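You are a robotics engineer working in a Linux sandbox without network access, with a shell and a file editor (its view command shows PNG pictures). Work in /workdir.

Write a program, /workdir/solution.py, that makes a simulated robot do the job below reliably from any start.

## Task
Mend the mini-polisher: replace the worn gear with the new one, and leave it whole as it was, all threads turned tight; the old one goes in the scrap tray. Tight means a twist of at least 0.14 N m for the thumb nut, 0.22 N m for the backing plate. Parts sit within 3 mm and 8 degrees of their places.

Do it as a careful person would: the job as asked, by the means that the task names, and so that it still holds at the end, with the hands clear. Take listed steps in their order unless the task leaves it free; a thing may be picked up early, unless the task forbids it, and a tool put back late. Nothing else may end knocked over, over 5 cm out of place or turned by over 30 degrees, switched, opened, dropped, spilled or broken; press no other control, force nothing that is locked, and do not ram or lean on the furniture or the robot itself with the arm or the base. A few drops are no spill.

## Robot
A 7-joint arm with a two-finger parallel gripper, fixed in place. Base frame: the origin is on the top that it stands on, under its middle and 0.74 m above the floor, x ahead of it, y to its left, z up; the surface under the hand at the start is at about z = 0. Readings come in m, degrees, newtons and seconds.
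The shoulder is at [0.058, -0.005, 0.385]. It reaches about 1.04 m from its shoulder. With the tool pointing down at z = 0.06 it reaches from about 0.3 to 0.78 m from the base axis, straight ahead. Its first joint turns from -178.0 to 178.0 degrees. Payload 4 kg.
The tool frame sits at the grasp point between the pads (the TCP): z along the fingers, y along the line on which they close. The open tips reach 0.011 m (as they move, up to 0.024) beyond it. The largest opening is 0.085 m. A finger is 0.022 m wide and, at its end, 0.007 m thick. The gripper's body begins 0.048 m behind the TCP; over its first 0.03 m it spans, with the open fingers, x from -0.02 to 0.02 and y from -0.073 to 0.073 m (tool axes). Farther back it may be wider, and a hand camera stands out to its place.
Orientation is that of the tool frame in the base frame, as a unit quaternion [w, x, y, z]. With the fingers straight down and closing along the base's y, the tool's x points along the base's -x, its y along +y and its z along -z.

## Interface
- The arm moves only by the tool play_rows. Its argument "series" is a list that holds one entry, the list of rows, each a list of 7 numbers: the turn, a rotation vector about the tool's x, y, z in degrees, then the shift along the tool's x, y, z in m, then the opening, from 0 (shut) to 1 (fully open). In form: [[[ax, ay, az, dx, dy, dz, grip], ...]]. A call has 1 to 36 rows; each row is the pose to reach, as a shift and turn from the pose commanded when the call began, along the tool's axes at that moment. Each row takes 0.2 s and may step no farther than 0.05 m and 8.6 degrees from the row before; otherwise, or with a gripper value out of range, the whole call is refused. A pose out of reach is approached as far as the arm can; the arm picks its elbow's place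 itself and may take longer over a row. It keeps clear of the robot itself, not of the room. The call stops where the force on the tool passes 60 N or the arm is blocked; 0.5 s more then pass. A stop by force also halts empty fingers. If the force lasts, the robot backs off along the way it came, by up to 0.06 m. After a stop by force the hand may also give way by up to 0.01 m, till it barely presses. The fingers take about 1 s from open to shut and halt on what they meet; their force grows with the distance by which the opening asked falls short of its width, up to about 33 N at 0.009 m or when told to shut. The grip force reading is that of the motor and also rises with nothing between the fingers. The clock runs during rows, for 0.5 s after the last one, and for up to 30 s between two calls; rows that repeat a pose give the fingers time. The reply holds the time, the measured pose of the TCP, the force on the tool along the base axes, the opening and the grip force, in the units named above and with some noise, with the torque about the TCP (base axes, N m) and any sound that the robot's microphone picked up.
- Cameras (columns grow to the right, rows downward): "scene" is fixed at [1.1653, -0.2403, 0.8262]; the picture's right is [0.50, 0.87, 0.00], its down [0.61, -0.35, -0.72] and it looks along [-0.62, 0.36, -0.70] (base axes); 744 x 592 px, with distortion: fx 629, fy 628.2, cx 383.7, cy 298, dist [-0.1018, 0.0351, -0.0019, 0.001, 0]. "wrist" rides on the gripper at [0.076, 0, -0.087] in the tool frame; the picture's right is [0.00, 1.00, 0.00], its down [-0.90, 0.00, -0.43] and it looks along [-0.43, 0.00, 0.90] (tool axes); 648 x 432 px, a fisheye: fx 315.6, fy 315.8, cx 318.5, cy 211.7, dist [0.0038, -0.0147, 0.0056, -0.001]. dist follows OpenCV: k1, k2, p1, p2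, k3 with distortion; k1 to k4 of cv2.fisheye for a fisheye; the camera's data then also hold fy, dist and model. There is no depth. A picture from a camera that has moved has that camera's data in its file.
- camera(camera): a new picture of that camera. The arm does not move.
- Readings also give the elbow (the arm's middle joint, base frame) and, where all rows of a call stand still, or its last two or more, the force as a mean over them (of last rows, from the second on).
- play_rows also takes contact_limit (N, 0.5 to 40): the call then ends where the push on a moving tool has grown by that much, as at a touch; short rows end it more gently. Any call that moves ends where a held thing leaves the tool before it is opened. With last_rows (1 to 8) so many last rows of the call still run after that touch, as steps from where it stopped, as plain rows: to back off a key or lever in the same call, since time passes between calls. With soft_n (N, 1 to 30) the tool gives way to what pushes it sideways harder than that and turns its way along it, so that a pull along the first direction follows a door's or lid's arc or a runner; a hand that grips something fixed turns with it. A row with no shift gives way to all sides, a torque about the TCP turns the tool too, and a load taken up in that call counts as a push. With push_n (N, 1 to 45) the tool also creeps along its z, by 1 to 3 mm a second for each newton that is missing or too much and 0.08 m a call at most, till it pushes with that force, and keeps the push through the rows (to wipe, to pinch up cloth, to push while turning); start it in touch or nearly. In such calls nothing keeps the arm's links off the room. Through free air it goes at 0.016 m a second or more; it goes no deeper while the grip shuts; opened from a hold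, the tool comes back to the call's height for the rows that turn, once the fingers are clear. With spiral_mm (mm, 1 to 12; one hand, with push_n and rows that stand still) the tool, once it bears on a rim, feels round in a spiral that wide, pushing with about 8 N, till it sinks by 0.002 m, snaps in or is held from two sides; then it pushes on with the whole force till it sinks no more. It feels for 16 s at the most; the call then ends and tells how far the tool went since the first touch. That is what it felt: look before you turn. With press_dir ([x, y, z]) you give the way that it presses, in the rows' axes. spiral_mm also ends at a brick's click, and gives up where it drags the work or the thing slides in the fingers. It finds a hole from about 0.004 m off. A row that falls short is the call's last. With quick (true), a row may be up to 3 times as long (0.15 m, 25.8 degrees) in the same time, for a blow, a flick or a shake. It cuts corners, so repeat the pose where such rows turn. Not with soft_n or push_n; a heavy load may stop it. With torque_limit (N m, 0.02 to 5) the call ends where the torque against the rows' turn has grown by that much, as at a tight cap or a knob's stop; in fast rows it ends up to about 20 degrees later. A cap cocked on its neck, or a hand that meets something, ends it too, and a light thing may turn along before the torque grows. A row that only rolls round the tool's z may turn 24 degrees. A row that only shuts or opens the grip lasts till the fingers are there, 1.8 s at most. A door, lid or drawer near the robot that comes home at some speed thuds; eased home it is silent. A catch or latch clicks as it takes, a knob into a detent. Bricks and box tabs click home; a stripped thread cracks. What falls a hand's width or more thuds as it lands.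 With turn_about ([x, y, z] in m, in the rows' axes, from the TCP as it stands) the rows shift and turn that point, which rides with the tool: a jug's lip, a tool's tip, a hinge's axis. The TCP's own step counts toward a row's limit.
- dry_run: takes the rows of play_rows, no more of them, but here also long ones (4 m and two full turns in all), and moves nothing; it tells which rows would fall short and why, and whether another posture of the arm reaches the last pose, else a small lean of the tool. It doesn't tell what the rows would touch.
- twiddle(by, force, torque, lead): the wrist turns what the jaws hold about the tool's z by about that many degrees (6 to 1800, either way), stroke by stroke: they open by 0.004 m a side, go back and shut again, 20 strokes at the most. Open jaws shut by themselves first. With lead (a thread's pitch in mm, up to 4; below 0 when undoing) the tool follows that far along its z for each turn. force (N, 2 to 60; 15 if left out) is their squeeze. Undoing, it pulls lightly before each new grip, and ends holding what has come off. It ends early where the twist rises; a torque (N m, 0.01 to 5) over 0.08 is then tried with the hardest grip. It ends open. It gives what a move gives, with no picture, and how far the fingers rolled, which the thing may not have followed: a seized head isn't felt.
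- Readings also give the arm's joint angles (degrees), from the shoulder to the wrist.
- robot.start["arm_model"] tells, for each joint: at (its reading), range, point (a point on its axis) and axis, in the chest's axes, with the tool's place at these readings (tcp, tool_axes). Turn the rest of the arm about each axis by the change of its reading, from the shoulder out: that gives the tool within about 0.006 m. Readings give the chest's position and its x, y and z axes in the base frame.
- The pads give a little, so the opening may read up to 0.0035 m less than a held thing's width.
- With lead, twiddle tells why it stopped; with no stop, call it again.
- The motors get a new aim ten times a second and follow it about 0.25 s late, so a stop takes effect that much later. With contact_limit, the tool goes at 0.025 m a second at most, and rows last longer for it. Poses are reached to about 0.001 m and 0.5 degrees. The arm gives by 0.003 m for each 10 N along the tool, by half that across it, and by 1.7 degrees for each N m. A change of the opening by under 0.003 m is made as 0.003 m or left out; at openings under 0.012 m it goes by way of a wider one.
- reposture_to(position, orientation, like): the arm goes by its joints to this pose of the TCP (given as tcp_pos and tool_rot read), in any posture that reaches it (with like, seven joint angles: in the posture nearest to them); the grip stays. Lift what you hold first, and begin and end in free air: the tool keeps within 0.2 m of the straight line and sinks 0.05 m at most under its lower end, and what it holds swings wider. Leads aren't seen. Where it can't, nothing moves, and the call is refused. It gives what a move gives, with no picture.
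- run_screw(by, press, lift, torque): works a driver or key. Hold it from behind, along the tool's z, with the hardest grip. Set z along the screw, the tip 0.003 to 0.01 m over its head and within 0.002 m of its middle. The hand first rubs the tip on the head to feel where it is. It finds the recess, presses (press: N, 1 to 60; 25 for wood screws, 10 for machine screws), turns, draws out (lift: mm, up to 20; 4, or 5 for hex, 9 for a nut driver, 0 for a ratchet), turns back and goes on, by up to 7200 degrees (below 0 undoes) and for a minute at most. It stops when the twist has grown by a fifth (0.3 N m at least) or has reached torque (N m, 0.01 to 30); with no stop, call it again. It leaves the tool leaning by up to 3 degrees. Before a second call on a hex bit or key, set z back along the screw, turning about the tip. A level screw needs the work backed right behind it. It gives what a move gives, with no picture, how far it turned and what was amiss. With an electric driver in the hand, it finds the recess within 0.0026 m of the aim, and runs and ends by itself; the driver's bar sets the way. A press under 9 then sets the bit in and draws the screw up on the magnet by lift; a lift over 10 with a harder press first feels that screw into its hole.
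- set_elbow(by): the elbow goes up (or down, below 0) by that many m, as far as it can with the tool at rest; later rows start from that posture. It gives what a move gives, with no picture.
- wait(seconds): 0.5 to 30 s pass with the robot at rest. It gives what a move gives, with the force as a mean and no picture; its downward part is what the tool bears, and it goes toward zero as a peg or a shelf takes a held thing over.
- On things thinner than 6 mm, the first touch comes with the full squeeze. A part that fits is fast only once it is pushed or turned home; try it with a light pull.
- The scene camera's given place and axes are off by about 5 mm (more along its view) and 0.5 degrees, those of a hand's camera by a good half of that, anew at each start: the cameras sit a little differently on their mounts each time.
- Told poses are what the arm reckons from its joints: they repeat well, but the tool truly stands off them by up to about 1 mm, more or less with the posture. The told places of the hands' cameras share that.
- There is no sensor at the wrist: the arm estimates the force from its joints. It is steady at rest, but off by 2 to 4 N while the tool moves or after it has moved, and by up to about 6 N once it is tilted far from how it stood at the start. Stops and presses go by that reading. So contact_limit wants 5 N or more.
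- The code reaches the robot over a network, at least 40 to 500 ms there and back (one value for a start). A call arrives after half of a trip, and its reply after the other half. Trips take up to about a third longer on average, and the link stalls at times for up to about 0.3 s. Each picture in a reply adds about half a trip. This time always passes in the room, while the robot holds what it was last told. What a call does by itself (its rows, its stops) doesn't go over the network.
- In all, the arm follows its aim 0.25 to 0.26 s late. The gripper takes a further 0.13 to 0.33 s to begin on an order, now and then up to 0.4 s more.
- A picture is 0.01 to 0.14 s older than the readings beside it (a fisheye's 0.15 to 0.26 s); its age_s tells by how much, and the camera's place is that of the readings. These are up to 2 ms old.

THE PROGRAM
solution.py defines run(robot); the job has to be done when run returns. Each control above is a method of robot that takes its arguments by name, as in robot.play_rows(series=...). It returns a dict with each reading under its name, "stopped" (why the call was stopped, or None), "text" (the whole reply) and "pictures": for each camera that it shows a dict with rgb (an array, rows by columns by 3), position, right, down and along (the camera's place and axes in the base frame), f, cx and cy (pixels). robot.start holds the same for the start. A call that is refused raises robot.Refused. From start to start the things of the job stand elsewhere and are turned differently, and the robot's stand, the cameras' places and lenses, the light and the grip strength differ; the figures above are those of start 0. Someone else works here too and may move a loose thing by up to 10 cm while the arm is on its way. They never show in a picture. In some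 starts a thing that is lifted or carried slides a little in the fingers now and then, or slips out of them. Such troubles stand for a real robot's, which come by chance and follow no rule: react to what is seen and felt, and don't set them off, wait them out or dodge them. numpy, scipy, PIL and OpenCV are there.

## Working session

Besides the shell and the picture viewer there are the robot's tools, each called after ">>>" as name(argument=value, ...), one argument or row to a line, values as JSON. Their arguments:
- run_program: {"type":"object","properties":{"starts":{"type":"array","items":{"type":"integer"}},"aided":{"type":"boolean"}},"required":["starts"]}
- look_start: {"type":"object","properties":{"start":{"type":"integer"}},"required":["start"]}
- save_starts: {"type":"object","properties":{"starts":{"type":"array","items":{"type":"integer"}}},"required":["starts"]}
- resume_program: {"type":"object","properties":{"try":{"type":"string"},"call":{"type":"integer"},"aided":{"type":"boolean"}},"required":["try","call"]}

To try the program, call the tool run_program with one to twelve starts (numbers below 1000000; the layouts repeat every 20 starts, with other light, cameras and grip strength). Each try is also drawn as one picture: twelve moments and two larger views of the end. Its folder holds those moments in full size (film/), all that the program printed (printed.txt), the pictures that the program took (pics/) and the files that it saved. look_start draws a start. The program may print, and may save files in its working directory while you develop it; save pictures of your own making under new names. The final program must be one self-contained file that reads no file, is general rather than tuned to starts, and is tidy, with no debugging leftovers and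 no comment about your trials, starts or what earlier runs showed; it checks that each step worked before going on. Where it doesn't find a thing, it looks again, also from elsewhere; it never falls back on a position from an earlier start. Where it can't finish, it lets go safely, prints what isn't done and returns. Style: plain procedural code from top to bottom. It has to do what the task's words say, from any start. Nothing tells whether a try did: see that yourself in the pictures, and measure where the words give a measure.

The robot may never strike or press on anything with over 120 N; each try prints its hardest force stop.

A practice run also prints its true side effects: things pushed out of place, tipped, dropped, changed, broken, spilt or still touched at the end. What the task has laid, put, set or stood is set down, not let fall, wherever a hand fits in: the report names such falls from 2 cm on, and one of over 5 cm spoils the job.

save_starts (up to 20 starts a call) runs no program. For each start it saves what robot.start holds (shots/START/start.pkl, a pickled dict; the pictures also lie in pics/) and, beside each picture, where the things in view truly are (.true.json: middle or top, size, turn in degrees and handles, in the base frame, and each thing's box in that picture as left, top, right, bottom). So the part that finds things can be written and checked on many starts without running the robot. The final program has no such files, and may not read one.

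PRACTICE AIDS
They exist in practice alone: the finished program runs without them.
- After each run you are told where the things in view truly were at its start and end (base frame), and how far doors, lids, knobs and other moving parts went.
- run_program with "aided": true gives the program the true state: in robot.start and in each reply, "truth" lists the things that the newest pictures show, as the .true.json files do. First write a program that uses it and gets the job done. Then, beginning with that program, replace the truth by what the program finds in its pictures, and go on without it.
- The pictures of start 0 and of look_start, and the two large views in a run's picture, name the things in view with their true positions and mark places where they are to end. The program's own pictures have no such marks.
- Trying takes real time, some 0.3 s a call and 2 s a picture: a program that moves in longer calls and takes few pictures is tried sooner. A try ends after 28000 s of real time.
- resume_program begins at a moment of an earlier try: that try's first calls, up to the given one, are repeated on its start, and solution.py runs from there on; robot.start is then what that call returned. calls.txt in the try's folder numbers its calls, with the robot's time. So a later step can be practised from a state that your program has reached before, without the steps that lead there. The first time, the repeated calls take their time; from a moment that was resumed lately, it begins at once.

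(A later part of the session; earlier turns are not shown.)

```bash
final = len(sys.argv) > 1 and sys.argv[1] == 'final'
names = sorted(glob.glob('/workdir/src/[a-z]_*.py'))
text = ''
for n in names:
    text += open(n).read()
    if n.endswith('a_parts.py') and not final: text += open('/workdir/src/dbg.py').read()
if final:
    text = ''.join(l for l in text.splitlines(True) if not l.rstrip().endswith('# DBG'))
    text = text.replace('except robot.Refused as refusal:', 'except robot.Refused:')
for extra in sys.argv[1:]:
    if extra.endswith('.py'): text += '\n\n' + open(extra).read()
compile(text, 'solution.py', 'exec')
open('/workdir/solution.py', 'w').write(text)
print(len(text.splitlines()), 'lines')
EOF
cat > dev/lib.py <<'EOF'
import sys, pickle, time, glob; sys.path.insert(0,'/workdir/dev')
exec(''.join(open(n).read() for n in sorted(glob.glob('/workdir/src/[a-z]_*.py'))))
np.set_printoptions(precision=4,suppress=True,linewidth=170)
def log(*a): print(*[np.round(x, 4) if isinstance(x, (np.ndarray, float, np.floating)) else x for x in a])
def truth(*a): pass
job.mount=np.zeros(6); job.places={}; job.hold=None
from pk import sheet
def L(f): return pickle.load(open(f,'rb'))
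def use(f):
    d=L(f); job.mount=d['mount']; vars(job).update(d['job']); return d
EOF
cat > dev/t3.py <<'EOF'
exec(open('dev/lib.py').read())
from lay import things
cal=pickle.load(open('dev/cal19.pkl','rb')); ims=[]
for i in (0,1,3,5,6,7,8,11,13,14,16,17):
    fs=sorted(glob.glob(f'runs/019_start{i}/*.pkl')); job.mount,(job.spindle,job.heading)=cal[i]; T=things(i)
    p=L(fs[-2])['picture']; m=on_polisher(0.03,-0.22)
    room=bench_room(p,m,0.3); v,pl=plan_view(p,m,0,0.3,0.002)
    o=v.copy(); o[room[0]==0]=o[room[0]==0]*0.5+[127,0,127]
    job.places={'new gear':np.array(T['new gear']['centre'][:2])}; sp=[]
    for part in TAKING_APART[:-1]:
        s,spare=room_for(part,room); job.places[part.name]=s; sp.append(round(spare*1000))
        cv2.circle(o,tuple(int(x) for x in (s-pl[0,0])/0.002),int(part.span/0.004),(255,0,0),1)
    tr=T['scrap tray']; tr=np.array(tr.get('top',tr.get('centre'))[:2])
    print(i,sp,[None if t is None else np.round((t-tr)*1000) for t in [find_tray(L(f)['picture']) for f in fs]])
    ims.append(o[::-1])
sheet(ims,'/tmp/free.png',6)
job.mount=np.load('dev/cal0.npy')[:6]; job.spindle=np.array([.4898,.1409]); job.heading=0
for f in ('018_start0/t0','018_start0/t1','010_start0/tray'): print(find_tray(L(f'runs/{f}.pkl')['pictures']['wrist']))
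for f in ('010_start0/park','010_start0/empty0','014_start0/b0'):
    p=L(f'runs/{f}.pkl')['pictures']['wrist']; print(f)
    for part in TAKING_APART+[NEW_GEAR]:
        r=find_upright(p,part,np.array([0.47,0.0]),0.33); print('  ',part.name,[(np.round(x.place,4).tolist(),round(x.score,2),round(x.agreed,2)) for x in r], find_ears(p,r[0].place,0,-90) if part is COVER and r else '')
EOF
python3 dev/build.py && python3 dev/t3.py
```

```text
1142 lines
0 [32, 33, 32, 32, 32, 33, 23, 33] [None, None, None, None, None, None, None, None, array([  7., -14.])]
1 [32, 33, 32, 29, 33, 34, -10, 8] [array([-19.,  -6.]), None, array([-22.,   0.]), None, None, None, None, None, array([17.,  2.])]
3 [32, 33, 31, 32, 32, 33, 20, 32] [array([-22.,   0.]), None, array([-25.,   5.]), None, None, None, None, None, array([-1., -6.])]
5 [32, 33, 32, 32, 32, 32, 32, 32] [None, None, None, None, None, None, None, None, array([-6., -9.])]
6 [32, 33, 31, 32, 32, 33, 20, 33] [None, None, None, None, None, None, None, None, array([ 2., -4.])]
7 [32, 32, 32, 32, 32, 31, -24, 8] [array([-18.,  -4.]), None, None, None, None, None, None, None, array([6., 0.])]
8 [32, 32, 33, 19, 21, 18, -19, 9] [None, None, array([-21.,   3.]), None, None, None, None, None, array([3., 6.])]
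11 [32, 32, 32, 32, 26, 32, 3, 32] [None, None, None, None, array([-21.,  -0.]), None, None, None, array([-6., -8.])]
13 [32, 32, 33, 32, 29, 33, -10, 15] [None, None, array([-21.,   5.]), None, None, None, None, None, array([ 1., -1.])]
14 [32, 32, 32, 20, 19, 24, -32, 14] [None, None, array([-15.,  20.]), None, None, None, None, None, array([-6.,  2.])]
16 [32, 31, 33, 33, 32, 32, 20, 32] [None, None, None, None, array([-21.,   2.]), None, None, None, None]
17 [32, 33, 33, 32, 32, 32, 1, 32] [None, None, None, None, array([-13.,  18.]), None, None, None, array([  5., -20.])]
[0.8468 0.2129]
None
[0.8468 0.2129]
010_start0/park
   foam pad [] 
   backing plate [([0.5404, -0.0186], 0.95, 0.8), ([0.469, 0.1813], 0.46, 0.2), ([0.4848, 0.1858], 0.4, 0.2)] 
   dust collar [([0.47, -0.0192], 0.96, 0.71), ([0.4501, 0.1039], 0.48, 0.42), ([0.5591, -0.0979], 0.44, 0.48)] 
   grease seal [([0.4107, -0.0184], 0.93, 0.75), ([0.4702, -0.0524], 0.61, 0.16), ([0.4697, -0.144], 0.58, 0.18)] 
   right thumb nut [([0.3611, -0.0191], 0.88, 0.75), ([0.3613, -0.0788], 0.84, 0.78), ([0.3165, 0.2578], 0.66, 0.48)] 
   left thumb nut [([0.3611, -0.0191], 0.88, 0.75), ([0.3613, -0.0788], 0.84, 0.78), ([0.3165, 0.2578], 0.66, 0.48)] 
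   gear cover [([0.4703, -0.0981], 0.95, 0.83), ([0.419, -0.021], 0.58, 0.06), ([0.5587, -0.0961], 0.53, 0.42)] -89.95388316893133
   ball bearing [([0.5592, -0.0985], 0.9, 0.94), ([0.4695, -0.019], 0.66, 0.27), ([0.449, 0.1055], 0.41, 0.21)] 
   worn gear [] 
   new gear [([0.313, 0.2626], 0.44, 0.42), ([0.3607, -0.0204], 0.3, 0.28)] 
010_start0/empty0
   foam pad [([0.618, -0.0157], 0.91, 0.81), ([0.6141, -0.0041], 0.52, 0.25)] 
   backing plate [([0.5405, -0.0188], 0.94, 0.72), ([0.6244, -0.0778], 0.55, 0.29), ([0.4774, 0.1335], 0.42, 0.09)] 
   dust collar [([0.4706, -0.0189], 0.94, 0.75), ([0.5593, -0.0945], 0.4, 0.5)] 
   grease seal [([0.4113, -0.0183], 0.94, 0.74), ([0.4706, -0.0518], 0.62, 0.14), ([0.4705, -0.1423], 0.55, 0.18)] 
   right thumb nut [([0.3617, -0.0776], 0.8, 0.56), ([0.6298, -0.093], 0.58, 0.32), ([0.328, 0.2414], 0.33, 0.21)] 
   left thumb nut [([0.3617, -0.0776], 0.8, 0.56), ([0.6298, -0.093], 0.58, 0.32), ([0.328, 0.2414], 0.33, 0.21)] 
   gear cover [([0.4706, -0.0971], 0.87, 0.65), ([0.4222, -0.0072], 0.57, 0.11), ([0.5602, -0.0809], 0.43, 0.16)] -90.06058799144529
   ball bearing [([0.5592, -0.0978], 0.82, 0.78), ([0.4692, -0.0211], 0.68, 0.28)] 
   worn gear [([0.6307, -0.0972], 0.46, 0.57), ([0.6241, -0.0819], 0.38, 0.22)] 
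   new gear [([0.6307, -0.0972], 0.31, 0.57)] 
014_start0/b0
   foam pad [([0.6179, -0.0156], 0.91, 0.73), ([0.614, -0.0037], 0.51, 0.29)] 
   backing plate [([0.5404, -0.0186], 0.94, 0.74), ([0.6247, -0.0768], 0.54, 0.24), ([0.3903, 0.1438], 0.47, 0.25)] 
   dust collar [([0.4703, -0.019], 0.94, 0.7)] 
   grease seal [([0.4111, -0.0183], 0.95, 0.78), ([0.4705, -0.0518], 0.61, 0.19), ([0.4711, -0.1421], 0.53, 0.27)] 
   right thumb nut [([0.3614, -0.0185], 0.85, 0.55), ([0.3614, -0.0783], 0.83, 0.53), ([0.6298, -0.0926], 0.56, 0.39)] 
   left thumb nut [([0.3614, -0.0185], 0.85, 0.55), ([0.3614, -0.0783], 0.83, 0.53), ([0.6298, -0.0926], 0.56, 0.39)] 
   gear cover [([0.4704, -0.0973], 0.87, 0.66), ([0.4218, -0.0073], 0.56, 0.14)] -90.09996571443105
   ball bearing [([0.469, -0.0212], 0.67, 0.3)] 
   worn gear [([0.6306, -0.0973], 0.47, 0.61), ([0.6237, -0.0826], 0.42, 0.22)] 
   new gear [([0.3614, -0.0212], 0.32, 0.3), ([0.3573, -0.0821], 0.32, 0.43)] 
```

View /tmp/free.png

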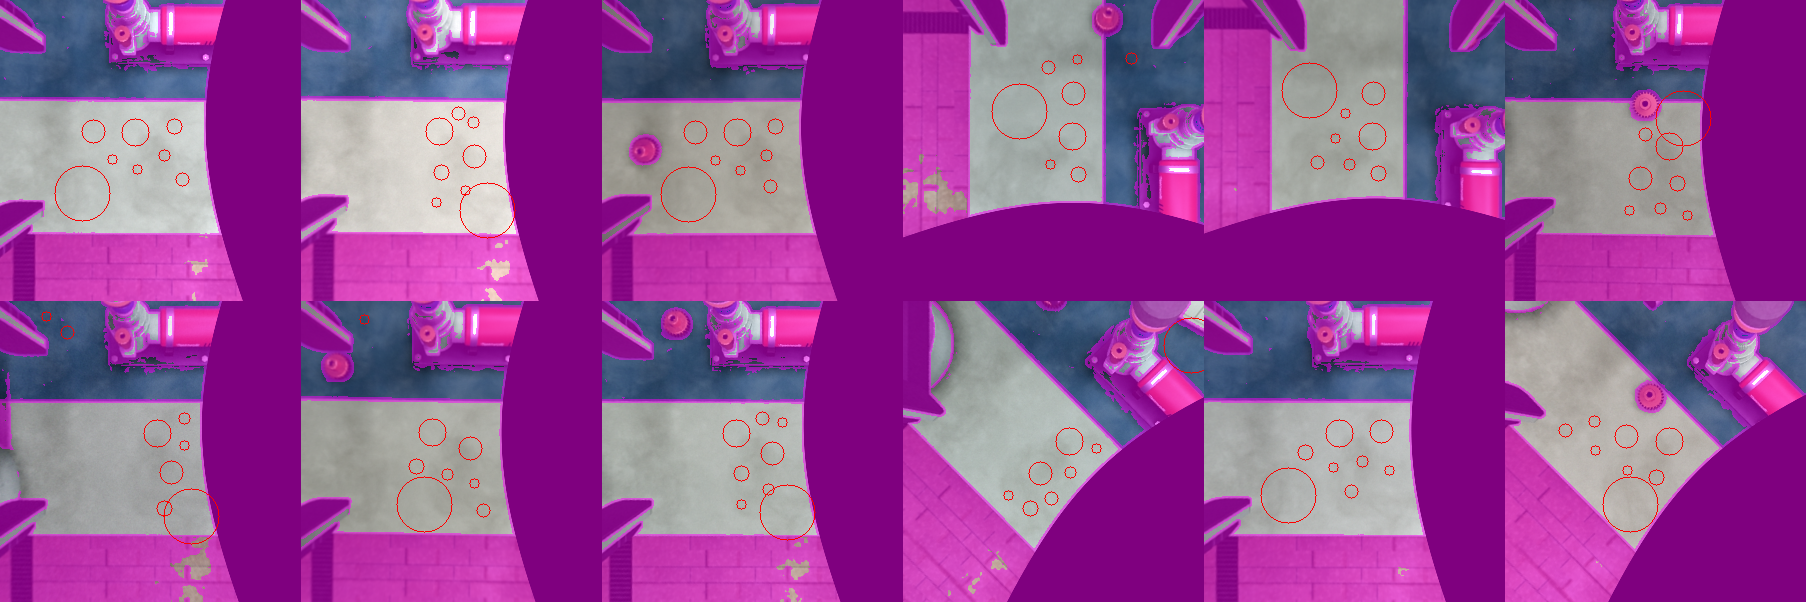

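```bash
cd /workdir && ls && wc -l src/* && cat src/a_head.py src/a_parts.py src/b_cam.py
```

```text
dev
pics
runs
shots
solution.py
src
start0
truth_list.txt
   44 src/a_head.py
   32 src/a_parts.py
  111 src/b_cam.py
  146 src/c_see.py
  163 src/d_arm.py
   28 src/dbg.py
   95 src/e_plan.py
  186 src/f_hand.py
  253 src/g_work.py
   84 src/h_run.py
 1142 total
"""Mend the mini-polisher: strip it down, swap the worn gear for the new one and build it up again."""
import math
from types import SimpleNamespace

import cv2
import numpy as np
from scipy.optimize import least_squares
from scipy.spatial.transform import Rotation

MM = 0.001
FULL_OPENING = 0.085
BASE_AXIS = np.array([0.06, 0.0])
SHOULDER = np.array([0.06, 0.0, 0.385])
WRIST_TO_TCP = 0.31
STROKE = 300

arm = SimpleNamespace()
job = SimpleNamespace()


class Trouble(Exception):
    """A step that cannot be finished."""


class Slipped(Exception):
    """The part is no longer between the fingers."""


def unit(degrees):
    return np.array([math.cos(math.radians(degrees)), math.sin(math.radians(degrees))])


def bearing_of(vector):
    return math.degrees(math.atan2(vector[1], vector[0]))


def wrap(degrees):
    return (degrees + 180) % 360 - 180


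def length(vector):
    return float(np.linalg.norm(vector))


def part_model(name, width, span, height, seat, grasp, edges, faces, stud=0, pitch=0.0, thread=0.0, twist=0.0,
               push_fit=False, squeeze=0.0):
    """A part, in mm. It is gripped across `width`, with the fingertips `grasp` above its foot, and its foot belongs at
    the height `seat`, on the spindle or on a stud. From above it shows circular `edges` and coloured rings (`faces`)."""
    return SimpleNamespace(name=name, width=width * MM, span=span * MM, height=height * MM, seat=seat * MM,
                           grasp=grasp * MM, edges=[r * MM for r in edges],
                           faces=[(inner * MM, outer * MM, tint) for inner, outer, tint in faces], stud=stud,
                           pitch=pitch * MM, thread=thread * MM, twist=twist, push_fit=push_fit, squeeze=squeeze * MM)


PAD = part_model('foam pad', 56, 56, 22, 142.5, 4, [27.5], [(0, 24, 'green')], squeeze=42)
PLATE = part_model('backing plate', 50, 50, 23, 119, 13, [22.8, 24.8], [(0, 20, 'dark')],
                   pitch=1.5, thread=5, twist=0.45)
COLLAR = part_model('dust collar', 32, 32, 12, 107, 1.5, [6, 15.6], [(7.5, 14, 'blue')])
SEAL = part_model('grease seal', 27, 27, 8, 99, 1.2, [5.2, 13.2], [(6.5, 12, 'pale')], push_fit=True)
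RIGHT_NUT, LEFT_NUT = (part_model(name, 22, 22, 26, 83, 15, [3.45, 10.4], [(4.5, 9.5, 'brass')],
                                  stud=side, pitch=1, thread=6, twist=0.24)
                       for name, side in (('right thumb nut', -1), ('left thumb nut', 1)))
COVER = part_model('gear cover', 42, 113, 24, 75, 12, [6, 20.6], [(8, 19, 'pale')])
BEARING = part_model('ball bearing', 30, 30, 9, 85, 1.2, [5, 7.8, 12.5, 14.6], [(8.5, 11.8, 'blue')], push_fit=True)
WORN_GEAR = part_model('worn gear', 22, 51, 22, 63, 13, [5.5, 10.5], [(6.5, 20, 'brown')])
NEW_GEAR = part_model('new gear', 22, 51, 22, 63, 13, [5.5, 10.5], [(6.5, 20, 'brass')])
TAKING_APART = [PAD, PLATE, COLLAR, SEAL, RIGHT_NUT, LEFT_NUT, COVER, BEARING, WORN_GEAR]
PUTTING_TOGETHER = [NEW_GEAR, BEARING, COVER, LEFT_NUT, RIGHT_NUT, SEAL, COLLAR, PLATE, PAD]

SPINDLE_TOP, STUD_TOP, STUD_OFFSET, EAR_HEIGHT = 0.131, 0.095, 0.046, 0.008
TRAY_AREA, TRAY_RIM, TRAY_FLOOR = 0.13 * 0.11, 0.03, 0.004
# The polisher as blocks: from, to (toward its tail), half width, height.
POLISHER_BLOCKS = [(-0.06, 0.25, 0.05, 0.01), (-0.035, 0.27, 0.035, 0.095), (-0.012, 0.012, 0.058, 0.11),
                   (-0.028, 0.028, 0.028, 0.165)]


# ---------------------------------------------------------------- cameras

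def camera_pose(picture, mount=None):
    """Place and axes of the camera; those of the wrist camera are corrected by its measured mounting error."""
    place = np.array(picture['position'], float)
    axes = np.column_stack([picture['right'], picture['down'], picture['along']])
    if picture['model'] != 'fisheye':
        return place, axes
    mount = job.mount if mount is None else mount
    return place + axes @ mount[:3], axes @ Rotation.from_rotvec(mount[3:]).as_matrix()


def project(picture, points, mount=None):
    """Pixels of points that are given in the base frame."""
    place, axes = camera_pose(picture, mount)
    x, y, z = np.moveaxis((np.asarray(points, float) - place) @ axes, -1, 0)
    k = picture['dist']
    if picture['model'] == 'fisheye':
        off_axis = np.hypot(x, y)
        angle = np.arctan2(off_axis, z)
        scale = angle * np.polyval([k[3], k[2], k[1], k[0], 1], angle ** 2) / np.maximum(off_axis, 1e-9)
        u, v = scale * x, scale * y
    else:
        x, y = x / np.maximum(z, 1e-3), y / np.maximum(z, 1e-3)
        r2 = np.minimum(x * x + y * y, 2.0)
        scale = np.polyval([k[4], k[1], k[0], 1], r2)
        u = x * scale + 2 * k[2] * x * y + k[3] * (r2 + 2 * x * x)
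        v = y * scale + 2 * k[3] * x * y + k[2] * (r2 + 2 * y * y)
    return np.stack([picture['f'] * u + picture['cx'], picture['fy'] * v + picture['cy']], -1)


def sample(image, pixels):
    """Image values at a two-dimensional array of pixels; zero outside the image."""
    pixels = pixels.astype(np.float32)
    return cv2.remap(image, pixels[..., 0], pixels[..., 1], cv2.INTER_LINEAR)


def plan_view(picture, centre, height, half, cell):
    """The picture redrawn as a map of the level plane at that height, and the x, y of each of its cells."""
    steps = np.arange(-round(half / cell), round(half / cell) + 1) * cell
    places = np.stack(np.meshgrid(centre[0] + steps, centre[1] + steps), -1)
    points = np.dstack([places, np.full(places.shape[:2], height)])
    return sample(picture['rgb'].astype(np.float32), project(picture, points)), places


def ramp(value, low, high):
    return np.clip((value - low) / (high - low), 0, 1)


def colour(image, name):
    """How surely each pixel has the named colour, from 0 to 1."""
    r, g, b = np.moveaxis(np.asarray(image, np.float32) + 6, -1, 0)
    if name == 'green':
        return ramp(g / np.maximum(r, b), 1.12, 1.3)
    if name == 'red':
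        return ramp(r / np.maximum(g, b), 1.55, 1.9) * ramp(r, 70, 110)
    if name == 'brass':
        glare = 0.25 * ramp(g, 215, 250)
        return ramp(np.minimum(r, 1.15 * g) / b + glare, 1.2, 1.45) * ramp(g / r, 0.52, 0.62) * ramp(r, 45, 80)
    if name == 'blue':
        return ramp(b / r, 1.3, 1.6)
    if name == 'brown':
        return ramp(r / np.maximum(g, b), 1.15, 1.35) * ramp(g / r, 0.8, 0.7) * ramp(g, 110, 80)
    if name == 'dark':
        return ramp(np.maximum(np.maximum(r, g), b), 130, 95)
    if name == 'pale':
        dimmest = np.minimum(np.minimum(r, g), b)
        return ramp(np.maximum(np.maximum(r, g), b) / dimmest, 1.45, 1.25) * ramp(dimmest, 70, 110)
    raise ValueError(name)


def disc(radius, inner=-1.0):
    """A kernel that averages over a disc or ring; the radii are in cells."""
    steps = np.arange(-math.ceil(radius), math.ceil(radius) + 1)
    distance = np.hypot(*np.meshgrid(steps, steps))
    kernel = np.clip(radius + 0.5 - distance, 0, 1) * np.clip(distance - inner + 0.5, 0, 1)
    return (kernel / kernel.sum()).astype(np.float32)


def peaks(score, count, spacing):
    """The indices of the highest separate peaks of a map."""
    score, found = score.copy(), []
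    for _ in range(count):
        row, column = np.unravel_index(np.argmax(score), score.shape)
        found.append((row, column))
        cv2.circle(score, (int(column), int(row)), int(spacing), -1e3, -1)
    return found


def spot_polisher(picture):
    """Rough place of the spindle and heading of the tail: a green pad with a red body leading away from it."""
    cell = 3 * MM
    view, places = plan_view(picture, BASE_AXIS, 0.16, 0.95, cell)
    green = colour(view, 'green')
    score = cv2.filter2D(green, -1, disc(0.027 / cell)) - cv2.filter2D(green, -1, disc(0.062 / cell, 0.046 / cell))
    score = cv2.GaussianBlur(score, (0, 0), 1.5)
    red = colour(picture['rgb'], 'red')
    headings = np.arange(-180, 180, 2.0)
    along, across = (a.ravel() for a in np.meshgrid(np.linspace(0.08, 0.16, 9), np.linspace(-0.03, 0.03, 7)))
    best = (0.25, None)
    for peak in peaks(score, 4, 0.05 / cell):
        body = [places[peak] + np.outer(along, unit(h)) + np.outer(across, unit(h + 90)) for h in headings]
        body = np.dstack([body, np.full((len(headings), len(along)), 0.06)])
        redness = sample(red, project(picture, body)).mean(1)
        redness = sum(np.roll(redness, shift) for shift in range(-3, 4)) / 7
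        merit = score[peak] * redness.max()
        if merit > best[0] and score[peak] > 0.6:
            best = (merit, (places[peak], headings[redness.argmax()]))
    return best[1]
```

```bash
cd /workdir && cat src/c_see.py src/d_arm.py
```

```text
# ---------------------------------------------------------------- finding things in pictures

def circle_points(centre, radii, count=48):
    """Points on level circles about a centre, by radius and angle, and the outward direction for each angle."""
    angles = np.linspace(0, 2 * np.pi, count, endpoint=False)
    spokes = np.column_stack([np.cos(angles), np.sin(angles), np.zeros(count)])
    return np.asarray(centre) + np.multiply.outer(radii, spokes), spokes[:, :2]


def roundness(view, radii, cell):
    """For each cell of a map, how well the edges around it run along circles of these radii, from -1 to 1."""
    smooth = cv2.GaussianBlur(np.sqrt(view), (0, 0), 0.8)
    slope = cv2.Sobel(smooth, -1, 1, 0) + 1j * cv2.Sobel(smooth, -1, 0, 1)
    grain = (slope ** 2).sum(2)
    grain /= np.abs(grain) + 4
    scores = []
    for radius in radii:
        ring = disc(radius / cell + 0.7, radius / cell - 0.7)
        steps = np.arange(len(ring)) - len(ring) // 2
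        twice = 2 * np.arctan2(steps[:, None], steps)
        scores.append(cv2.filter2D(grain.real, -1, ring * np.cos(twice))
                      + cv2.filter2D(grain.imag, -1, ring * np.sin(twice)))
    return np.mean(scores, 0)


def fit_circles(picture, centre, radii):
    """Refine the centre of concentric level circles from their edges; also gives the share of edges that agree."""
    image = cv2.GaussianBlur(picture['rgb'].astype(np.float32), (0, 0), 0.5)
    centre, agreed = np.array(centre, float), 0.0
    for span in (1.6 * MM, 1.1 * MM, 0.9 * MM):
        offsets = np.linspace(-span, span, 25)
        rows, gaps, weights = [], [], []
        for index, radius in enumerate(radii):
            inner, spokes = circle_points(centre, radius + offsets - 0.4 * MM)
            outer, _ = circle_points(centre, radius + offsets + 0.4 * MM)
            contrast = np.linalg.norm(sample(image, project(picture, outer)) - sample(image, project(picture, inner)),
                                      axis=2)
            best = contrast.argmax(0)
            rows.append(np.hstack([spokes, np.tile(np.eye(len(radii))[index], (len(spokes), 1))]))
            gaps.append(offsets[best])
            weights.append(ramp(contrast.max(0), 4, 30) * (best > 0) * (best < len(offsets) - 1))
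        rows, gaps, weights = np.vstack(rows), np.concatenate(gaps), np.concatenate(weights)
        misfit = np.zeros(len(gaps))
        for _ in range(6):
            trust = weights / (1 + (misfit / (0.25 * MM)) ** 2)
            change = np.linalg.solve(rows.T * trust @ rows + 0.05 * np.eye(rows.shape[1]), rows.T * trust @ gaps)
            misfit = gaps - rows @ change
        centre[:2] += change[:2]
        agreed = float(np.mean((weights > 0.2) & (np.abs(misfit) < 0.4 * MM)))
    return centre, agreed


def find_upright(picture, part, near, within, foot=0.0):
    """The places of upright parts of that kind within some distance of `near`, with scores, the likeliest first."""
    cell = 0.8 * MM
    top = foot + part.height
    view, places = plan_view(picture, near, top, within + 0.03, cell)
    tint = np.min([cv2.filter2D(colour(view, name), -1, disc(outer / cell, inner / cell - 0.5))
                   for inner, outer, name in part.faces], 0)
    score = roundness(view, part.edges, cell) * tint * (np.linalg.norm(places - near, axis=2) <= within)
    found = []
    for peak in peaks(score, 3, 0.012 / cell):
        if score[peak] > 0.3:
            centre, agreed = fit_circles(picture, [*places[peak], top], part.edges)
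            found.append(SimpleNamespace(place=centre[:2], score=float(score[peak]), agreed=agreed))
    return found


def find_ears(picture, place, foot, expected):
    """The direction of the cover's ear that is nearest to the expected one, from the holes in its ears, or None."""
    cell = 0.6 * MM
    view, _ = plan_view(picture, place, foot + EAR_HEIGHT, STUD_OFFSET + 0.012, cell)
    directions = expected + np.arange(-90, 90, 1.0)
    spokes = np.array([unit(direction) for direction in directions]) * STUD_OFFSET / cell
    score = sample(roundness(view, [4 * MM], cell), len(view) // 2 + np.stack([spokes, -spokes]))
    best = np.argmax(score.sum(0) + score.max(0))
    if score[:, best].max() < 0.55:
        return None
    side = 1 if score[0, best] >= score[1, best] else -1
    hole = [*(place + side * STUD_OFFSET * unit(directions[best])), foot + EAR_HEIGHT]
    hole, _ = fit_circles(picture, hole, [4 * MM])
    return expected + wrap(bearing_of(side * (hole[:2] - place)) - expected)


def find_tray(picture):
    """The middle of the red scrap tray, or None."""
    cell = 3 * MM
    red = (colour(picture['rgb'], 'red') > 0.6).astype(np.uint8)
    body = [[*on_polisher(x, y), z] for x in np.linspace(0.03, 0.275, 6) for y in (-0.036, 0.036) for z in (0.02, 0.1)]
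    cv2.fillConvexPoly(red, cv2.convexHull(project(picture, body).astype(np.int32)), 0)
    view, places = plan_view({**picture, 'rgb': red}, job.spindle, TRAY_RIM, 0.6, cell)
    count, labels = cv2.connectedComponents(cv2.morphologyEx((view > 0.5).astype(np.uint8), cv2.MORPH_OPEN,
                                                             np.ones((5, 5))))
    best = (0.5, None)
    for label in range(1, count):
        inside = places[labels == label].astype(np.float32)
        middle, sides, _ = cv2.minAreaRect(inside)
        sizes = np.array([len(inside) * cell ** 2, sides[0] * sides[1]]) / TRAY_AREA
        merit = np.minimum(sizes, 1 / np.maximum(sizes, 1e-6)).min()
        if merit > best[0] and min(sides) > 0.085:
            best = (merit, np.array(middle))
    return best[1]


def bench_room(picture, centre, half):
    """A map of how far each place on the bench is from anything that is not bare top or mat, and its cells' x, y."""
    cell = 2 * MM
    view, places = plan_view(picture, centre, 0.0, half, cell)
    view = cv2.GaussianBlur(view, (0, 0), 0.9)
    edges = cv2.morphologyEx(np.log(view + 40), cv2.MORPH_GRADIENT, np.ones((3, 3))).max(2) > 0.11
    grey = (view.max(2) < 1.25 * view.min(2)) & (view.min(2) > 70)
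    mat = (colour(view, 'blue') > 0.5) & (view[..., 2] > 55)
    bare = np.pad((grey | mat) & ~edges, 1).astype(np.uint8)
    return cv2.distanceTransform(bare, cv2.DIST_L2, 5)[1:-1, 1:-1] * cell, places


def stud_places(spindle, heading):
    return [spindle + side * STUD_OFFSET * unit(heading + 90) for side in (-1, 1)]


def fit_polisher(pictures, spindle, heading):
    """Fit the spindle's place, the polisher's heading and the camera's mounting error to the nuts in the pictures."""
    top = LEFT_NUT.seat + LEFT_NUT.height
    mount_spread = np.array([3 * MM] * 3 + [0.006] * 3)
    for within in (0.016, 0.005):
        sightings = []
        for picture in pictures:
            for index, stud in enumerate(stud_places(spindle, heading)):
                for nut in find_upright(picture, LEFT_NUT, stud, within, LEFT_NUT.seat)[:1]:
                    if nut.score > 0.5 and nut.agreed > 0.6:
                        sightings.append((picture, index, project(picture, [*nut.place, top])))
        if len(sightings) < 6:
            return None

        def misfit(values):
            studs = stud_places(values[:2], values[2])
            pixels = [project(picture, [*studs[index], top], values[3:]) - seen for picture, index, seen in sightings]
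            return np.concatenate([*pixels, 0.3 * values[3:] / mount_spread])

        fit = least_squares(misfit, [*spindle, heading, *job.mount], x_scale=[MM, MM, 1, *mount_spread],
                            loss='soft_l1', f_scale=0.7)
        spindle, heading, job.mount = fit.x[:2], fit.x[2], fit.x[3:]
        log('calib', len(sightings), fit.x[:3], fit.x[3:] * 1000, 'rms', float(np.sqrt(np.mean(fit.fun[:-6] ** 2))))  # DBG
    return (spindle, heading) if np.median(np.abs(fit.fun[:-6])) < 1.0 else None


# ---------------------------------------------------------------- arm

def axes_of(quaternion):
    return Rotation.from_quat(np.roll(quaternion, -1)).as_matrix()


def tool_axes(heading, lean=0.0):
    """Fingers down with the camera's side toward the heading; a lean swings the fingertips toward that side."""
    return Rotation.from_euler('ZY', [heading, -lean], degrees=True).as_matrix() @ np.diag([1.0, -1.0, -1.0])


def tip_reach(width):
    """How far the fingertips reach beyond the TCP at that opening."""
    link = 0.05715
    sine = 0.6428 - (FULL_OPENING - width) / 2 / link
    return 0.011 + link * (math.sqrt(1 - sine * sine) - 0.766)


def outward(place):
    """The heading that points away from the robot at that place; the wrist is in mid-range there."""
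    return bearing_of(np.asarray(place)[:2] - BASE_AXIS)


def tcp():
    return np.array(arm.reply['tcp_pos'])


def lift_force():
    return arm.reply.get('mean force', arm.reply['force'])[2]


def resync():
    """Take the measured pose as the commanded one."""
    arm.place, arm.axes, arm.samples = tcp(), axes_of(arm.reply['tool_rot']), 1
    arm.heading += wrap(bearing_of([-arm.axes[1, 1], arm.axes[0, 1]]) - arm.heading)
    arm.lean = math.degrees(math.asin(np.clip(arm.axes[2, 0], -1, 1)))


def between_fingers(part):
    if part.squeeze:
        return arm.reply['grip_force'] > 0.6
    return part.width - 4 * MM < arm.reply['grip_width'] < part.width + 3 * MM


def play(rows, **options):
    """Play rows at the present opening; tells whether they ran to their end."""
    grip = min(1.0, arm.opening / FULL_OPENING)
    arm.reply = arm.robot.play_rows(series=[[[*map(float, row), grip] for row in rows]], **options)
    show(arm.reply)  # DBG
    if job.hold and ('left the tool' in (arm.reply['stopped'] or '') or not between_fingers(job.hold.part)):
        job.hold = None
        resync()
        raise Slipped
    return not arm.reply['stopped'] and 'out of reach' not in arm.reply['text']


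def move(place=None, heading=None, lean=None, opening=None, step=0.04, hold=0, free=True, **options):
    """Go straight to a pose; tells whether it was reached. In free air the readings trim the commanded pose."""
    start = np.array([*arm.place, arm.heading, arm.lean])
    goal = np.array([*(arm.place if place is None else place), arm.heading if heading is None else heading,
                     arm.lean if lean is None else lean])
    if opening is not None:
        arm.opening = opening
    way = goal - start
    count = max(1, math.ceil(length(way[:3]) / step), math.ceil(np.abs(way[3:]).sum() / 7.5))
    for first in range(0, count, 22):
        poses = [start + way * (i + 1) / count for i in range(first, min(count, first + 22))]
        rows = [[*Rotation.from_matrix(arm.axes.T @ tool_axes(*pose[3:])).as_rotvec(degrees=True),
                 *(pose[:3] - arm.place) @ arm.axes] for pose in poses]
        if not play(rows + rows[-1:] * hold, **options):
            if arm.reply['stopped'] and length(way[3:]) < 1 < length(way[:3]) / MM:
                along = way[:3] / length(way[:3])
                arm.place = arm.place + along * ((tcp() - arm.place) @ along)
            else:
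                resync()
            return False
        arm.place, arm.heading, arm.lean = poses[-1][:3], poses[-1][3], poses[-1][4]
        arm.axes = tool_axes(arm.heading, arm.lean)
        if free and length(way[:3]) > 5 * MM:
            arm.samples += 1
            gain = max(1 / arm.samples, 0.1)
            turn = Rotation.from_matrix(arm.axes.T @ axes_of(arm.reply['tool_rot'])).as_rotvec()
            arm.place = arm.place + gain * (tcp() - arm.place)
            arm.axes = arm.axes @ Rotation.from_rotvec(gain * turn).as_matrix()
    return True


def jaws(opening):
    """Open or shut the fingers; gives the width that they come to."""
    arm.opening = opening
    play([[0] * 6])
    return arm.reply['grip_width']


def roll(degrees, sink=0.0, **options):
    """Turn about the upright tool, clockwise seen from above, and sink meanwhile; tells whether it got there."""
    count = max(1, math.ceil(abs(degrees) / 22))
    done = play([[0, 0, degrees * i / count, 0, 0, sink * i / count] for i in range(1, count + 1)], **options)
    share = 1.0
    if not done:
        middle = arm.heading - degrees / 2
        now = axes_of(arm.reply['tool_rot'])
        share = 0.5 - wrap(bearing_of(now[:, 0]) - middle) / degrees
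    arm.place = arm.place - [0, 0, sink * share]
    arm.heading -= degrees * share
    arm.axes = arm.axes @ Rotation.from_euler('z', degrees * share, degrees=True).as_matrix()
    return done


def descend(height, beyond=5 * MM, step=2 * MM):
    """Go down gently to meet something with the TCP at about that height; gives how far above it the hand stands."""
    for _ in range(6):
        if move([*arm.place[:2], height - beyond], step=step, free=False, contact_limit=6):
            break
        stopped_at = tcp()[2]
        if stopped_at < height + 1.5 * MM:
            break
        move(arm.place - [0, 0, 2.5 * MM], hold=2, free=False)
        if stopped_at - tcp()[2] < 1.2 * MM:
            move([*arm.place[:2], tcp()[2]], free=False)
            break
    return tcp()[2] - height


def shove(axis, rise):
    """Push or pull one step along an upright axis, allowing for the way the loaded arm bends outward."""
    load = tcp()[2] - arm.place[2] - rise / 2
    return move([*(axis - 0.42 * load * unit(outward(axis))), arm.place[2] + rise], hold=2, free=False)


def look(camera='wrist'):
    """A picture, taken once the arm has come to rest."""
    arm.reply = arm.robot.wait(seconds=0.5)
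    DBG.n += 1  # DBG
    reply = arm.robot.camera(camera=camera)
    keep(reply, camera)  # DBG
    return reply['pictures'][camera]


def wake(robot):
    """Take over the arm, and bring it into a posture from which the wrist can roll far both ways."""
    arm.robot, arm.reply, arm.opening = robot, robot.start, FULL_OPENING
    joints = robot.start['joint angles']
    arm.heading = outward(tcp()) + joints[6]
    resync()
    if joints[1] > 0 and abs(joints[2]) < 90 and joints[3] > 0 and abs(joints[4]) < 90:
        return
    for turn in (0, 90, -90):
        heading = outward(tcp()) + turn
        orientation = np.roll(Rotation.from_matrix(tool_axes(heading)).as_quat(), 1)
        try:
            arm.reply = robot.reposture_to(position=[*map(float, tcp()[:2]), 0.45], orientation=orientation.tolist(),
                                           like=[outward(tcp()), 20, 0, 85, 0, 80, turn])
        except robot.Refused as refusal:
            log('refused', refusal)  # DBG
            continue
        show(arm.reply)  # DBG
        log(arm.reply['joint angles'])  # DBG
        arm.heading = heading
        resync()
        return
```

```bash
cd /workdir && cat src/e_plan.py src/f_hand.py
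```

```text
# ---------------------------------------------------------------- room for the hand

def on_polisher(along, across):
    return job.spindle + along * unit(job.heading) + across * unit(job.heading + 90)


def post_of(part):
    """Where the spindle or stud of a part stands, and the height of its top."""
    if part.stud:
        return on_polisher(0, part.stud * STUD_OFFSET), STUD_TOP
    return job.spindle, max(SPINDLE_TOP, part.seat)


def polisher_gap(points):
    """The level distance from each point to those bits of the polisher that reach up to it."""
    points = np.asarray(points)
    along, across = ((points[..., :2] - job.spindle) @ unit(job.heading + turn) for turn in (0, 90))
    gap = np.ones(along.shape)
    for start, end, half_width, top in POLISHER_BLOCKS:
        distance = np.hypot(along - np.clip(along, start, end), across - np.clip(across, -half_width, half_width))
        gap = np.where(points[..., 2] < top + 0.01, np.minimum(gap, distance), gap)
    return gap


def hand_points(place, axes, opening):
    """Points on the outside of the fingers, and of the rest of the hand with its camera, in the base frame."""
    fingers = [[x, side * (opening / 2 + y), tip_reach(opening) - z]
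               for x in (-0.011, 0, 0.011) for side in (-1, 1) for y, z in ((0.002, 0), (0.008, 0), (0.014, 0.025))]
    knuckles = [[x, side * (0.045 + opening / 3), -0.045] for x in (-0.02, 0.02) for side in (-1, 1)]
    palm = [[*(0.045 * unit(angle)), z] for angle in range(0, 360, 45) for z in (-0.085, -0.14)]
    camera = [[x, y, -0.075] for x in (0.06, 0.1) for y in (-0.025, 0.025)]
    return place + np.array(fingers) @ axes.T, place + np.array(knuckles + palm + camera) @ axes.T


def in_reach(place, axes):
    return 0.255 < length(place - WRIST_TO_TCP * axes[:, 2] - SHOULDER) < 0.715


def reachable_heading(heading, place):
    """The same heading, counted so that the wrist has it within its range at that place."""
    return outward(place) + wrap(heading - outward(place))


def pose_cost(place, heading, lean, opening, room=None):
    """How unfit a low pose of the hand is: out of reach, near the polisher or over things on the bench."""
    axes = tool_axes(heading, lean)
    fingers, body = hand_points(place, axes, opening)
    cost = 100.0 * (not in_reach(place, axes) or not in_reach(place + [0, 0, 0.05], axes))
    cost += 100.0 * (abs(wrap(heading - outward(place))) > 160 or body[:, 2].min() < 0.012)
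    cost += 30 * ramp(polisher_gap(fingers).min(), 0.006, 0) + 30 * ramp(polisher_gap(body).min(), 0.02, 0)
    if room is not None:
        gaps, places = room
        cell = places[0, 1, 0] - places[0, 0, 0]
        for points, weight in ((fingers, 3), (body, 3)):
            cost += weight * np.mean(sample(gaps, (points[None, :, :2] - places[0, 0]) / cell) < 0.004)
    return cost


def travel(place, heading, lean=0.0, opening=None, height=0.0):
    """Go to above a place, high enough for the hand and what it holds to pass over the polisher."""
    below_tcp = length(job.hold.foot) if job.hold else tip_reach(0)
    height = max(height, job.stack_top + 0.014 + below_tcp)
    if arm.place[2] < height - 0.004:
        move([*arm.place[:2], height], opening=arm.opening)
    heading = reachable_heading(heading, place)
    if abs(arm.lean) < 0.5 and abs(heading - arm.heading) > 60:
        on_the_way = outward(arm.place) + np.clip(heading - outward(arm.place), -STROKE / 2, STROKE / 2)
        roll(arm.heading - on_the_way)
    if not move([*place[:2], height], heading, lean, opening):
        return move([*place[:2], height], heading, lean)
    return True


def look_at(place, heading=None, height=0.25):
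    """A picture of the bench around a place, from as near above it as the arm can come."""
    heading = job.heading if heading is None else heading
    stand = place - 0.03 * unit(heading) - BASE_AXIS
    travel(BASE_AXIS + stand / length(stand) * np.clip(length(stand), 0.3, 0.66), heading, height=height)
    return look()


def room_for(part, room):
    """The best free spot on the bench for a part in a map of the room there, and how much is to spare around it."""
    gaps, places = room
    gaps = np.minimum(gaps, polisher_gap(np.dstack([places, np.zeros(gaps.shape)])) - 0.05)
    for other in TAKING_APART + [NEW_GEAR]:
        if other is not part and other.name in job.places:
            gaps = np.minimum(gaps, np.linalg.norm(places - job.places[other.name], axis=2) - other.span / 2)
    radius = np.linalg.norm(places - BASE_AXIS, axis=2)
    spare = np.where((radius > 0.34) & (radius < 0.66), gaps - part.span / 2, -1.0)
    merit = 20 * np.minimum(spare, 0.032) - np.linalg.norm(places - job.spindle, axis=2)
    best = np.unravel_index(np.argmax(merit), merit.shape)
    return places[best], float(spare[best])


# ---------------------------------------------------------------- holding, picking up and setting down

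def take_hold(part, foot, upright_lean=0.0):
    """Note how the part sits in the hand: where its foot is, and the lean of the tool at which it stands upright."""
    job.hold = SimpleNamespace(part=part, foot=(foot - tcp()) @ arm.axes * [1, 0, 1], lean=upright_lean, seen=None)


def let_go(part):
    job.hold = None
    jaws(part.width + 10 * MM)


def tcp_for(foot, heading):
    """Where the TCP must be for the held part to stand upright with its foot there."""
    return np.asarray(foot) - tool_axes(heading, job.hold.lean) @ job.hold.foot


def see_in_hand():
    """How the held part seems to sit: its shift in the tool's x and y, and that of the cover's ear; None if unseen."""
    picture, part = look(), job.hold.part
    axes = axes_of(arm.reply['tool_rot'])
    foot = tcp() + axes @ job.hold.foot
    found = find_upright(picture, part, foot[:2], 0.006, foot[2])
    truth(part.name[-6:])  # DBG
    log('in hand', part.name, 'hold', job.hold.foot * 1000, [(np.round((f.place - foot[:2]) @ axes[:2, :2] * 1000, 2).tolist(), round(f.score, 2), round(f.agreed, 2)) for f in found])  # DBG
    if not found:
        return None
    ear = 0.0
    if part is COVER:
        ears = find_ears(picture, found[0].place, foot[2], arm.heading)
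        log('ears', ears, bearing_of(axes[:, 0]))  # DBG
        if ears is None:
            return None
        ear = math.radians(wrap(ears - bearing_of(axes[:, 0]))) * STUD_OFFSET
    return np.array([*(found[0].place - foot[:2]) @ axes[:2, :2], ear])


def spot_part(picture, part, near, within):
    """Where a picture shows the part upright on the bench, leaving out its twin; None if it does not."""
    twins = [job.places[other.name] for other in TAKING_APART + [NEW_GEAR]
             if other is not part and other.name in job.places and other.faces[0][2] == part.faces[0][2]]
    found = find_upright(picture, part, near, within)
    truth(part.name[-6:])  # DBG
    log('spot', part.name, [(np.round(f.place, 4).tolist(), round(f.score, 2), round(f.agreed, 2)) for f in found])  # DBG
    for seen in found:
        if seen.score > 0.5 and all(length(seen.place - twin) > 0.015 for twin in twins):
            seen.ears = find_ears(picture, seen.place, 0.0, job.ears) if part is COVER else 0.0
            if seen.ears is not None and polisher_gap([*seen.place, 0.0]) > 0:
                return seen
    return None


def search(part):
    """Look for a part where it was last seen and then all around the polisher."""
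    around = [on_polisher(along, across * job.side) for along, across in
              ((0, 0.2), (-0.15, 0), (0, -0.15), (0.2, 0.2), (-0.2, 0.2), (0.25, -0.1), (-0.2, -0.15), (0.35, 0.1))]
    last = job.places.get(part.name, job.spindle)
    around.sort(key=lambda place: length(place - last))
    for index, place in enumerate([last, last] + around):
        picture = look_at(place, job.heading + 90 * job.side * (index == 1), 0.3 if index else 0.2)
        seen = spot_part(picture, part, place, 0.22 if index else 0.13)
        if seen:
            job.places[part.name] = seen.place
            return seen, picture
    raise Trouble(f'the {part.name} is nowhere to be seen')


def grasp_place(part, place, heading, lean):
    tips = np.array([*place, part.grasp + 0.011 * abs(math.sin(math.radians(lean)))])
    return tips - tip_reach(part.squeeze or part.width) * tool_axes(heading, lean)[:, 2]


def plan_grasp(part, seen, picture):
    """The heading and lean at which the hand best gets at a part on the bench."""
    room = bench_room(picture, seen.place, 0.15)
    wish = job.heading if not part.pitch else outward(seen.place) + 120
    headings = [seen.ears, seen.ears + 180] if part is COVER else wish + np.arange(-180, 180, 15)

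    def cost(pose):
        heading, lean = pose
        return (pose_cost(grasp_place(part, seen.place, heading, lean), heading, lean, part.width + 14 * MM, room)
                + 4 * (lean != 0) + abs(lean) / 10 + abs(wrap(heading - (seen.ears if part is COVER else wish))) / 200)

    heading, lean = min(((h, lean) for h in headings for lean in (0, 8, -8, 16, -16, 24, 32)), key=cost)
    log('plan', part.name, heading, lean, cost((heading, lean)))  # DBG
    return reachable_heading(heading, seen.place), lean


def pick_up(part):
    """Find a part on the bench, look at it again from close by and grip it."""
    for _ in range(6):
        seen, picture = search(part)
        heading, lean = plan_grasp(part, seen, picture)
        hover = grasp_place(part, seen.place, heading, lean) + [0, 0, 0.04]
        travel(hover, heading, lean, part.width + 14 * MM)
        move(hover)
        close = spot_part(look(), part, seen.place, 0.012)
        if not close:
            continue
        job.places[part.name] = close.place
        if part is COVER:
            job.ears = close.ears
            heading += (close.ears - heading + 90) % 180 - 90
        place = grasp_place(part, close.place, heading, lean)
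        move(place + [0, 0, part.height - part.grasp + 6 * MM], heading)
        if descend(place[2], beyond=0, step=4 * MM) > 4.5 * MM:
            continue
        jaws(part.squeeze)
        if between_fingers(part):
            take_hold(part, np.array([*close.place, 0.0]), lean)
            return
        jaws(part.width + 14 * MM)
    raise Trouble(f'the {part.name} cannot be picked up')


def set_down(spot):
    """Stand the held part on the bench; it stays in the hand if the bench is not felt where it should be."""
    part, lean = job.hold.part, job.hold.lean
    heading = min(arm.heading + np.arange(-180, 180, 15), key=lambda h: abs(h - arm.heading) / 200
                  + 100 * (abs(h - outward(spot)) > STROKE / 2)
                  + pose_cost(tcp_for([*spot, 0], h), h, lean, part.width + 10 * MM))
    place, turn = tcp_for([*spot, 0], heading), heading - arm.heading
    travel(place, heading, lean)
    move(place + [0, 0, 0.03])
    if not -0.011 < descend(place[2], beyond=0.012, step=3 * MM) < 0.018:
        return False
    let_go(part)
    job.places[part.name] = spot
    move(arm.place + [0, 0, 0.04])
    return True


def survey_parking(height=0.25):
    middle = on_polisher(0.03, 0.22 * job.side)
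    job.room = bench_room(look_at(middle, height=height), middle, 0.3)


def park():
    """Stand the held part on a free spot beside the polisher."""
    part = job.hold.part
    for attempt in range(4):
        spot, spare = room_for(part, job.room)
        log('park', part.name, spot, spare)  # DBG
        if (spare > 0.018 or attempt and spare > 0.008) and set_down(spot):
            survey_parking()
            return
        survey_parking(0.25 + 0.03 * attempt)
    raise Trouble(f'there is no room to set down the {part.name}')


def scrap():
    """Lay the held part in the scrap tray, leaning the hand as far as it takes to reach there."""
    part = job.hold.part
    for attempt in range(6):
        heading = outward(job.tray)
        spot = job.tray - 0.008 * unit(heading)

        def pose(lean):
            dip = part.span / 2 * abs(math.sin(math.radians(lean - job.hold.lean)))
            return np.array([*spot, TRAY_FLOOR + dip]) - tool_axes(heading, lean) @ job.hold.foot

        lean = next((lean for lean in range(0, 45, 2) if in_reach(pose(lean), tool_axes(heading, lean))), 45)
        travel(pose(lean)[:2] - 0.03 * unit(heading), heading, max(lean, 15))
        seen = find_tray(look())
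        log('tray', seen, job.tray, lean)  # DBG
        if seen is None:
            seen = find_tray(look('scene'))
        if seen is None or length(seen - job.tray) > 0.01:
            job.tray = job.tray if seen is None else seen
            if seen is not None or attempt < 2:
                continue
        spot = (job.tray if seen is None else seen) - 0.008 * unit(heading)
        move(pose(lean) + [0, 0, 0.09], lean=lean)
        move(pose(lean) + [0, 0, TRAY_RIM + 0.008])
        if -0.011 < descend(pose(lean)[2], beyond=0.012, step=3 * MM) < 0.015:
            let_go(part)
            job.places[part.name] = spot
            move(arm.place + [0, 0, 0.09])
            picture, tray = look(), job.tray
            found = find_upright(picture, part, spot, 0.06, TRAY_FLOOR)
            truth('worn')  # DBG
            log('in tray', [(np.round(f.place, 4).tolist(), round(f.score, 2), round(f.agreed, 2)) for f in found])  # DBG
            return
    raise Trouble(f'the {part.name} cannot be laid in the scrap tray')
```

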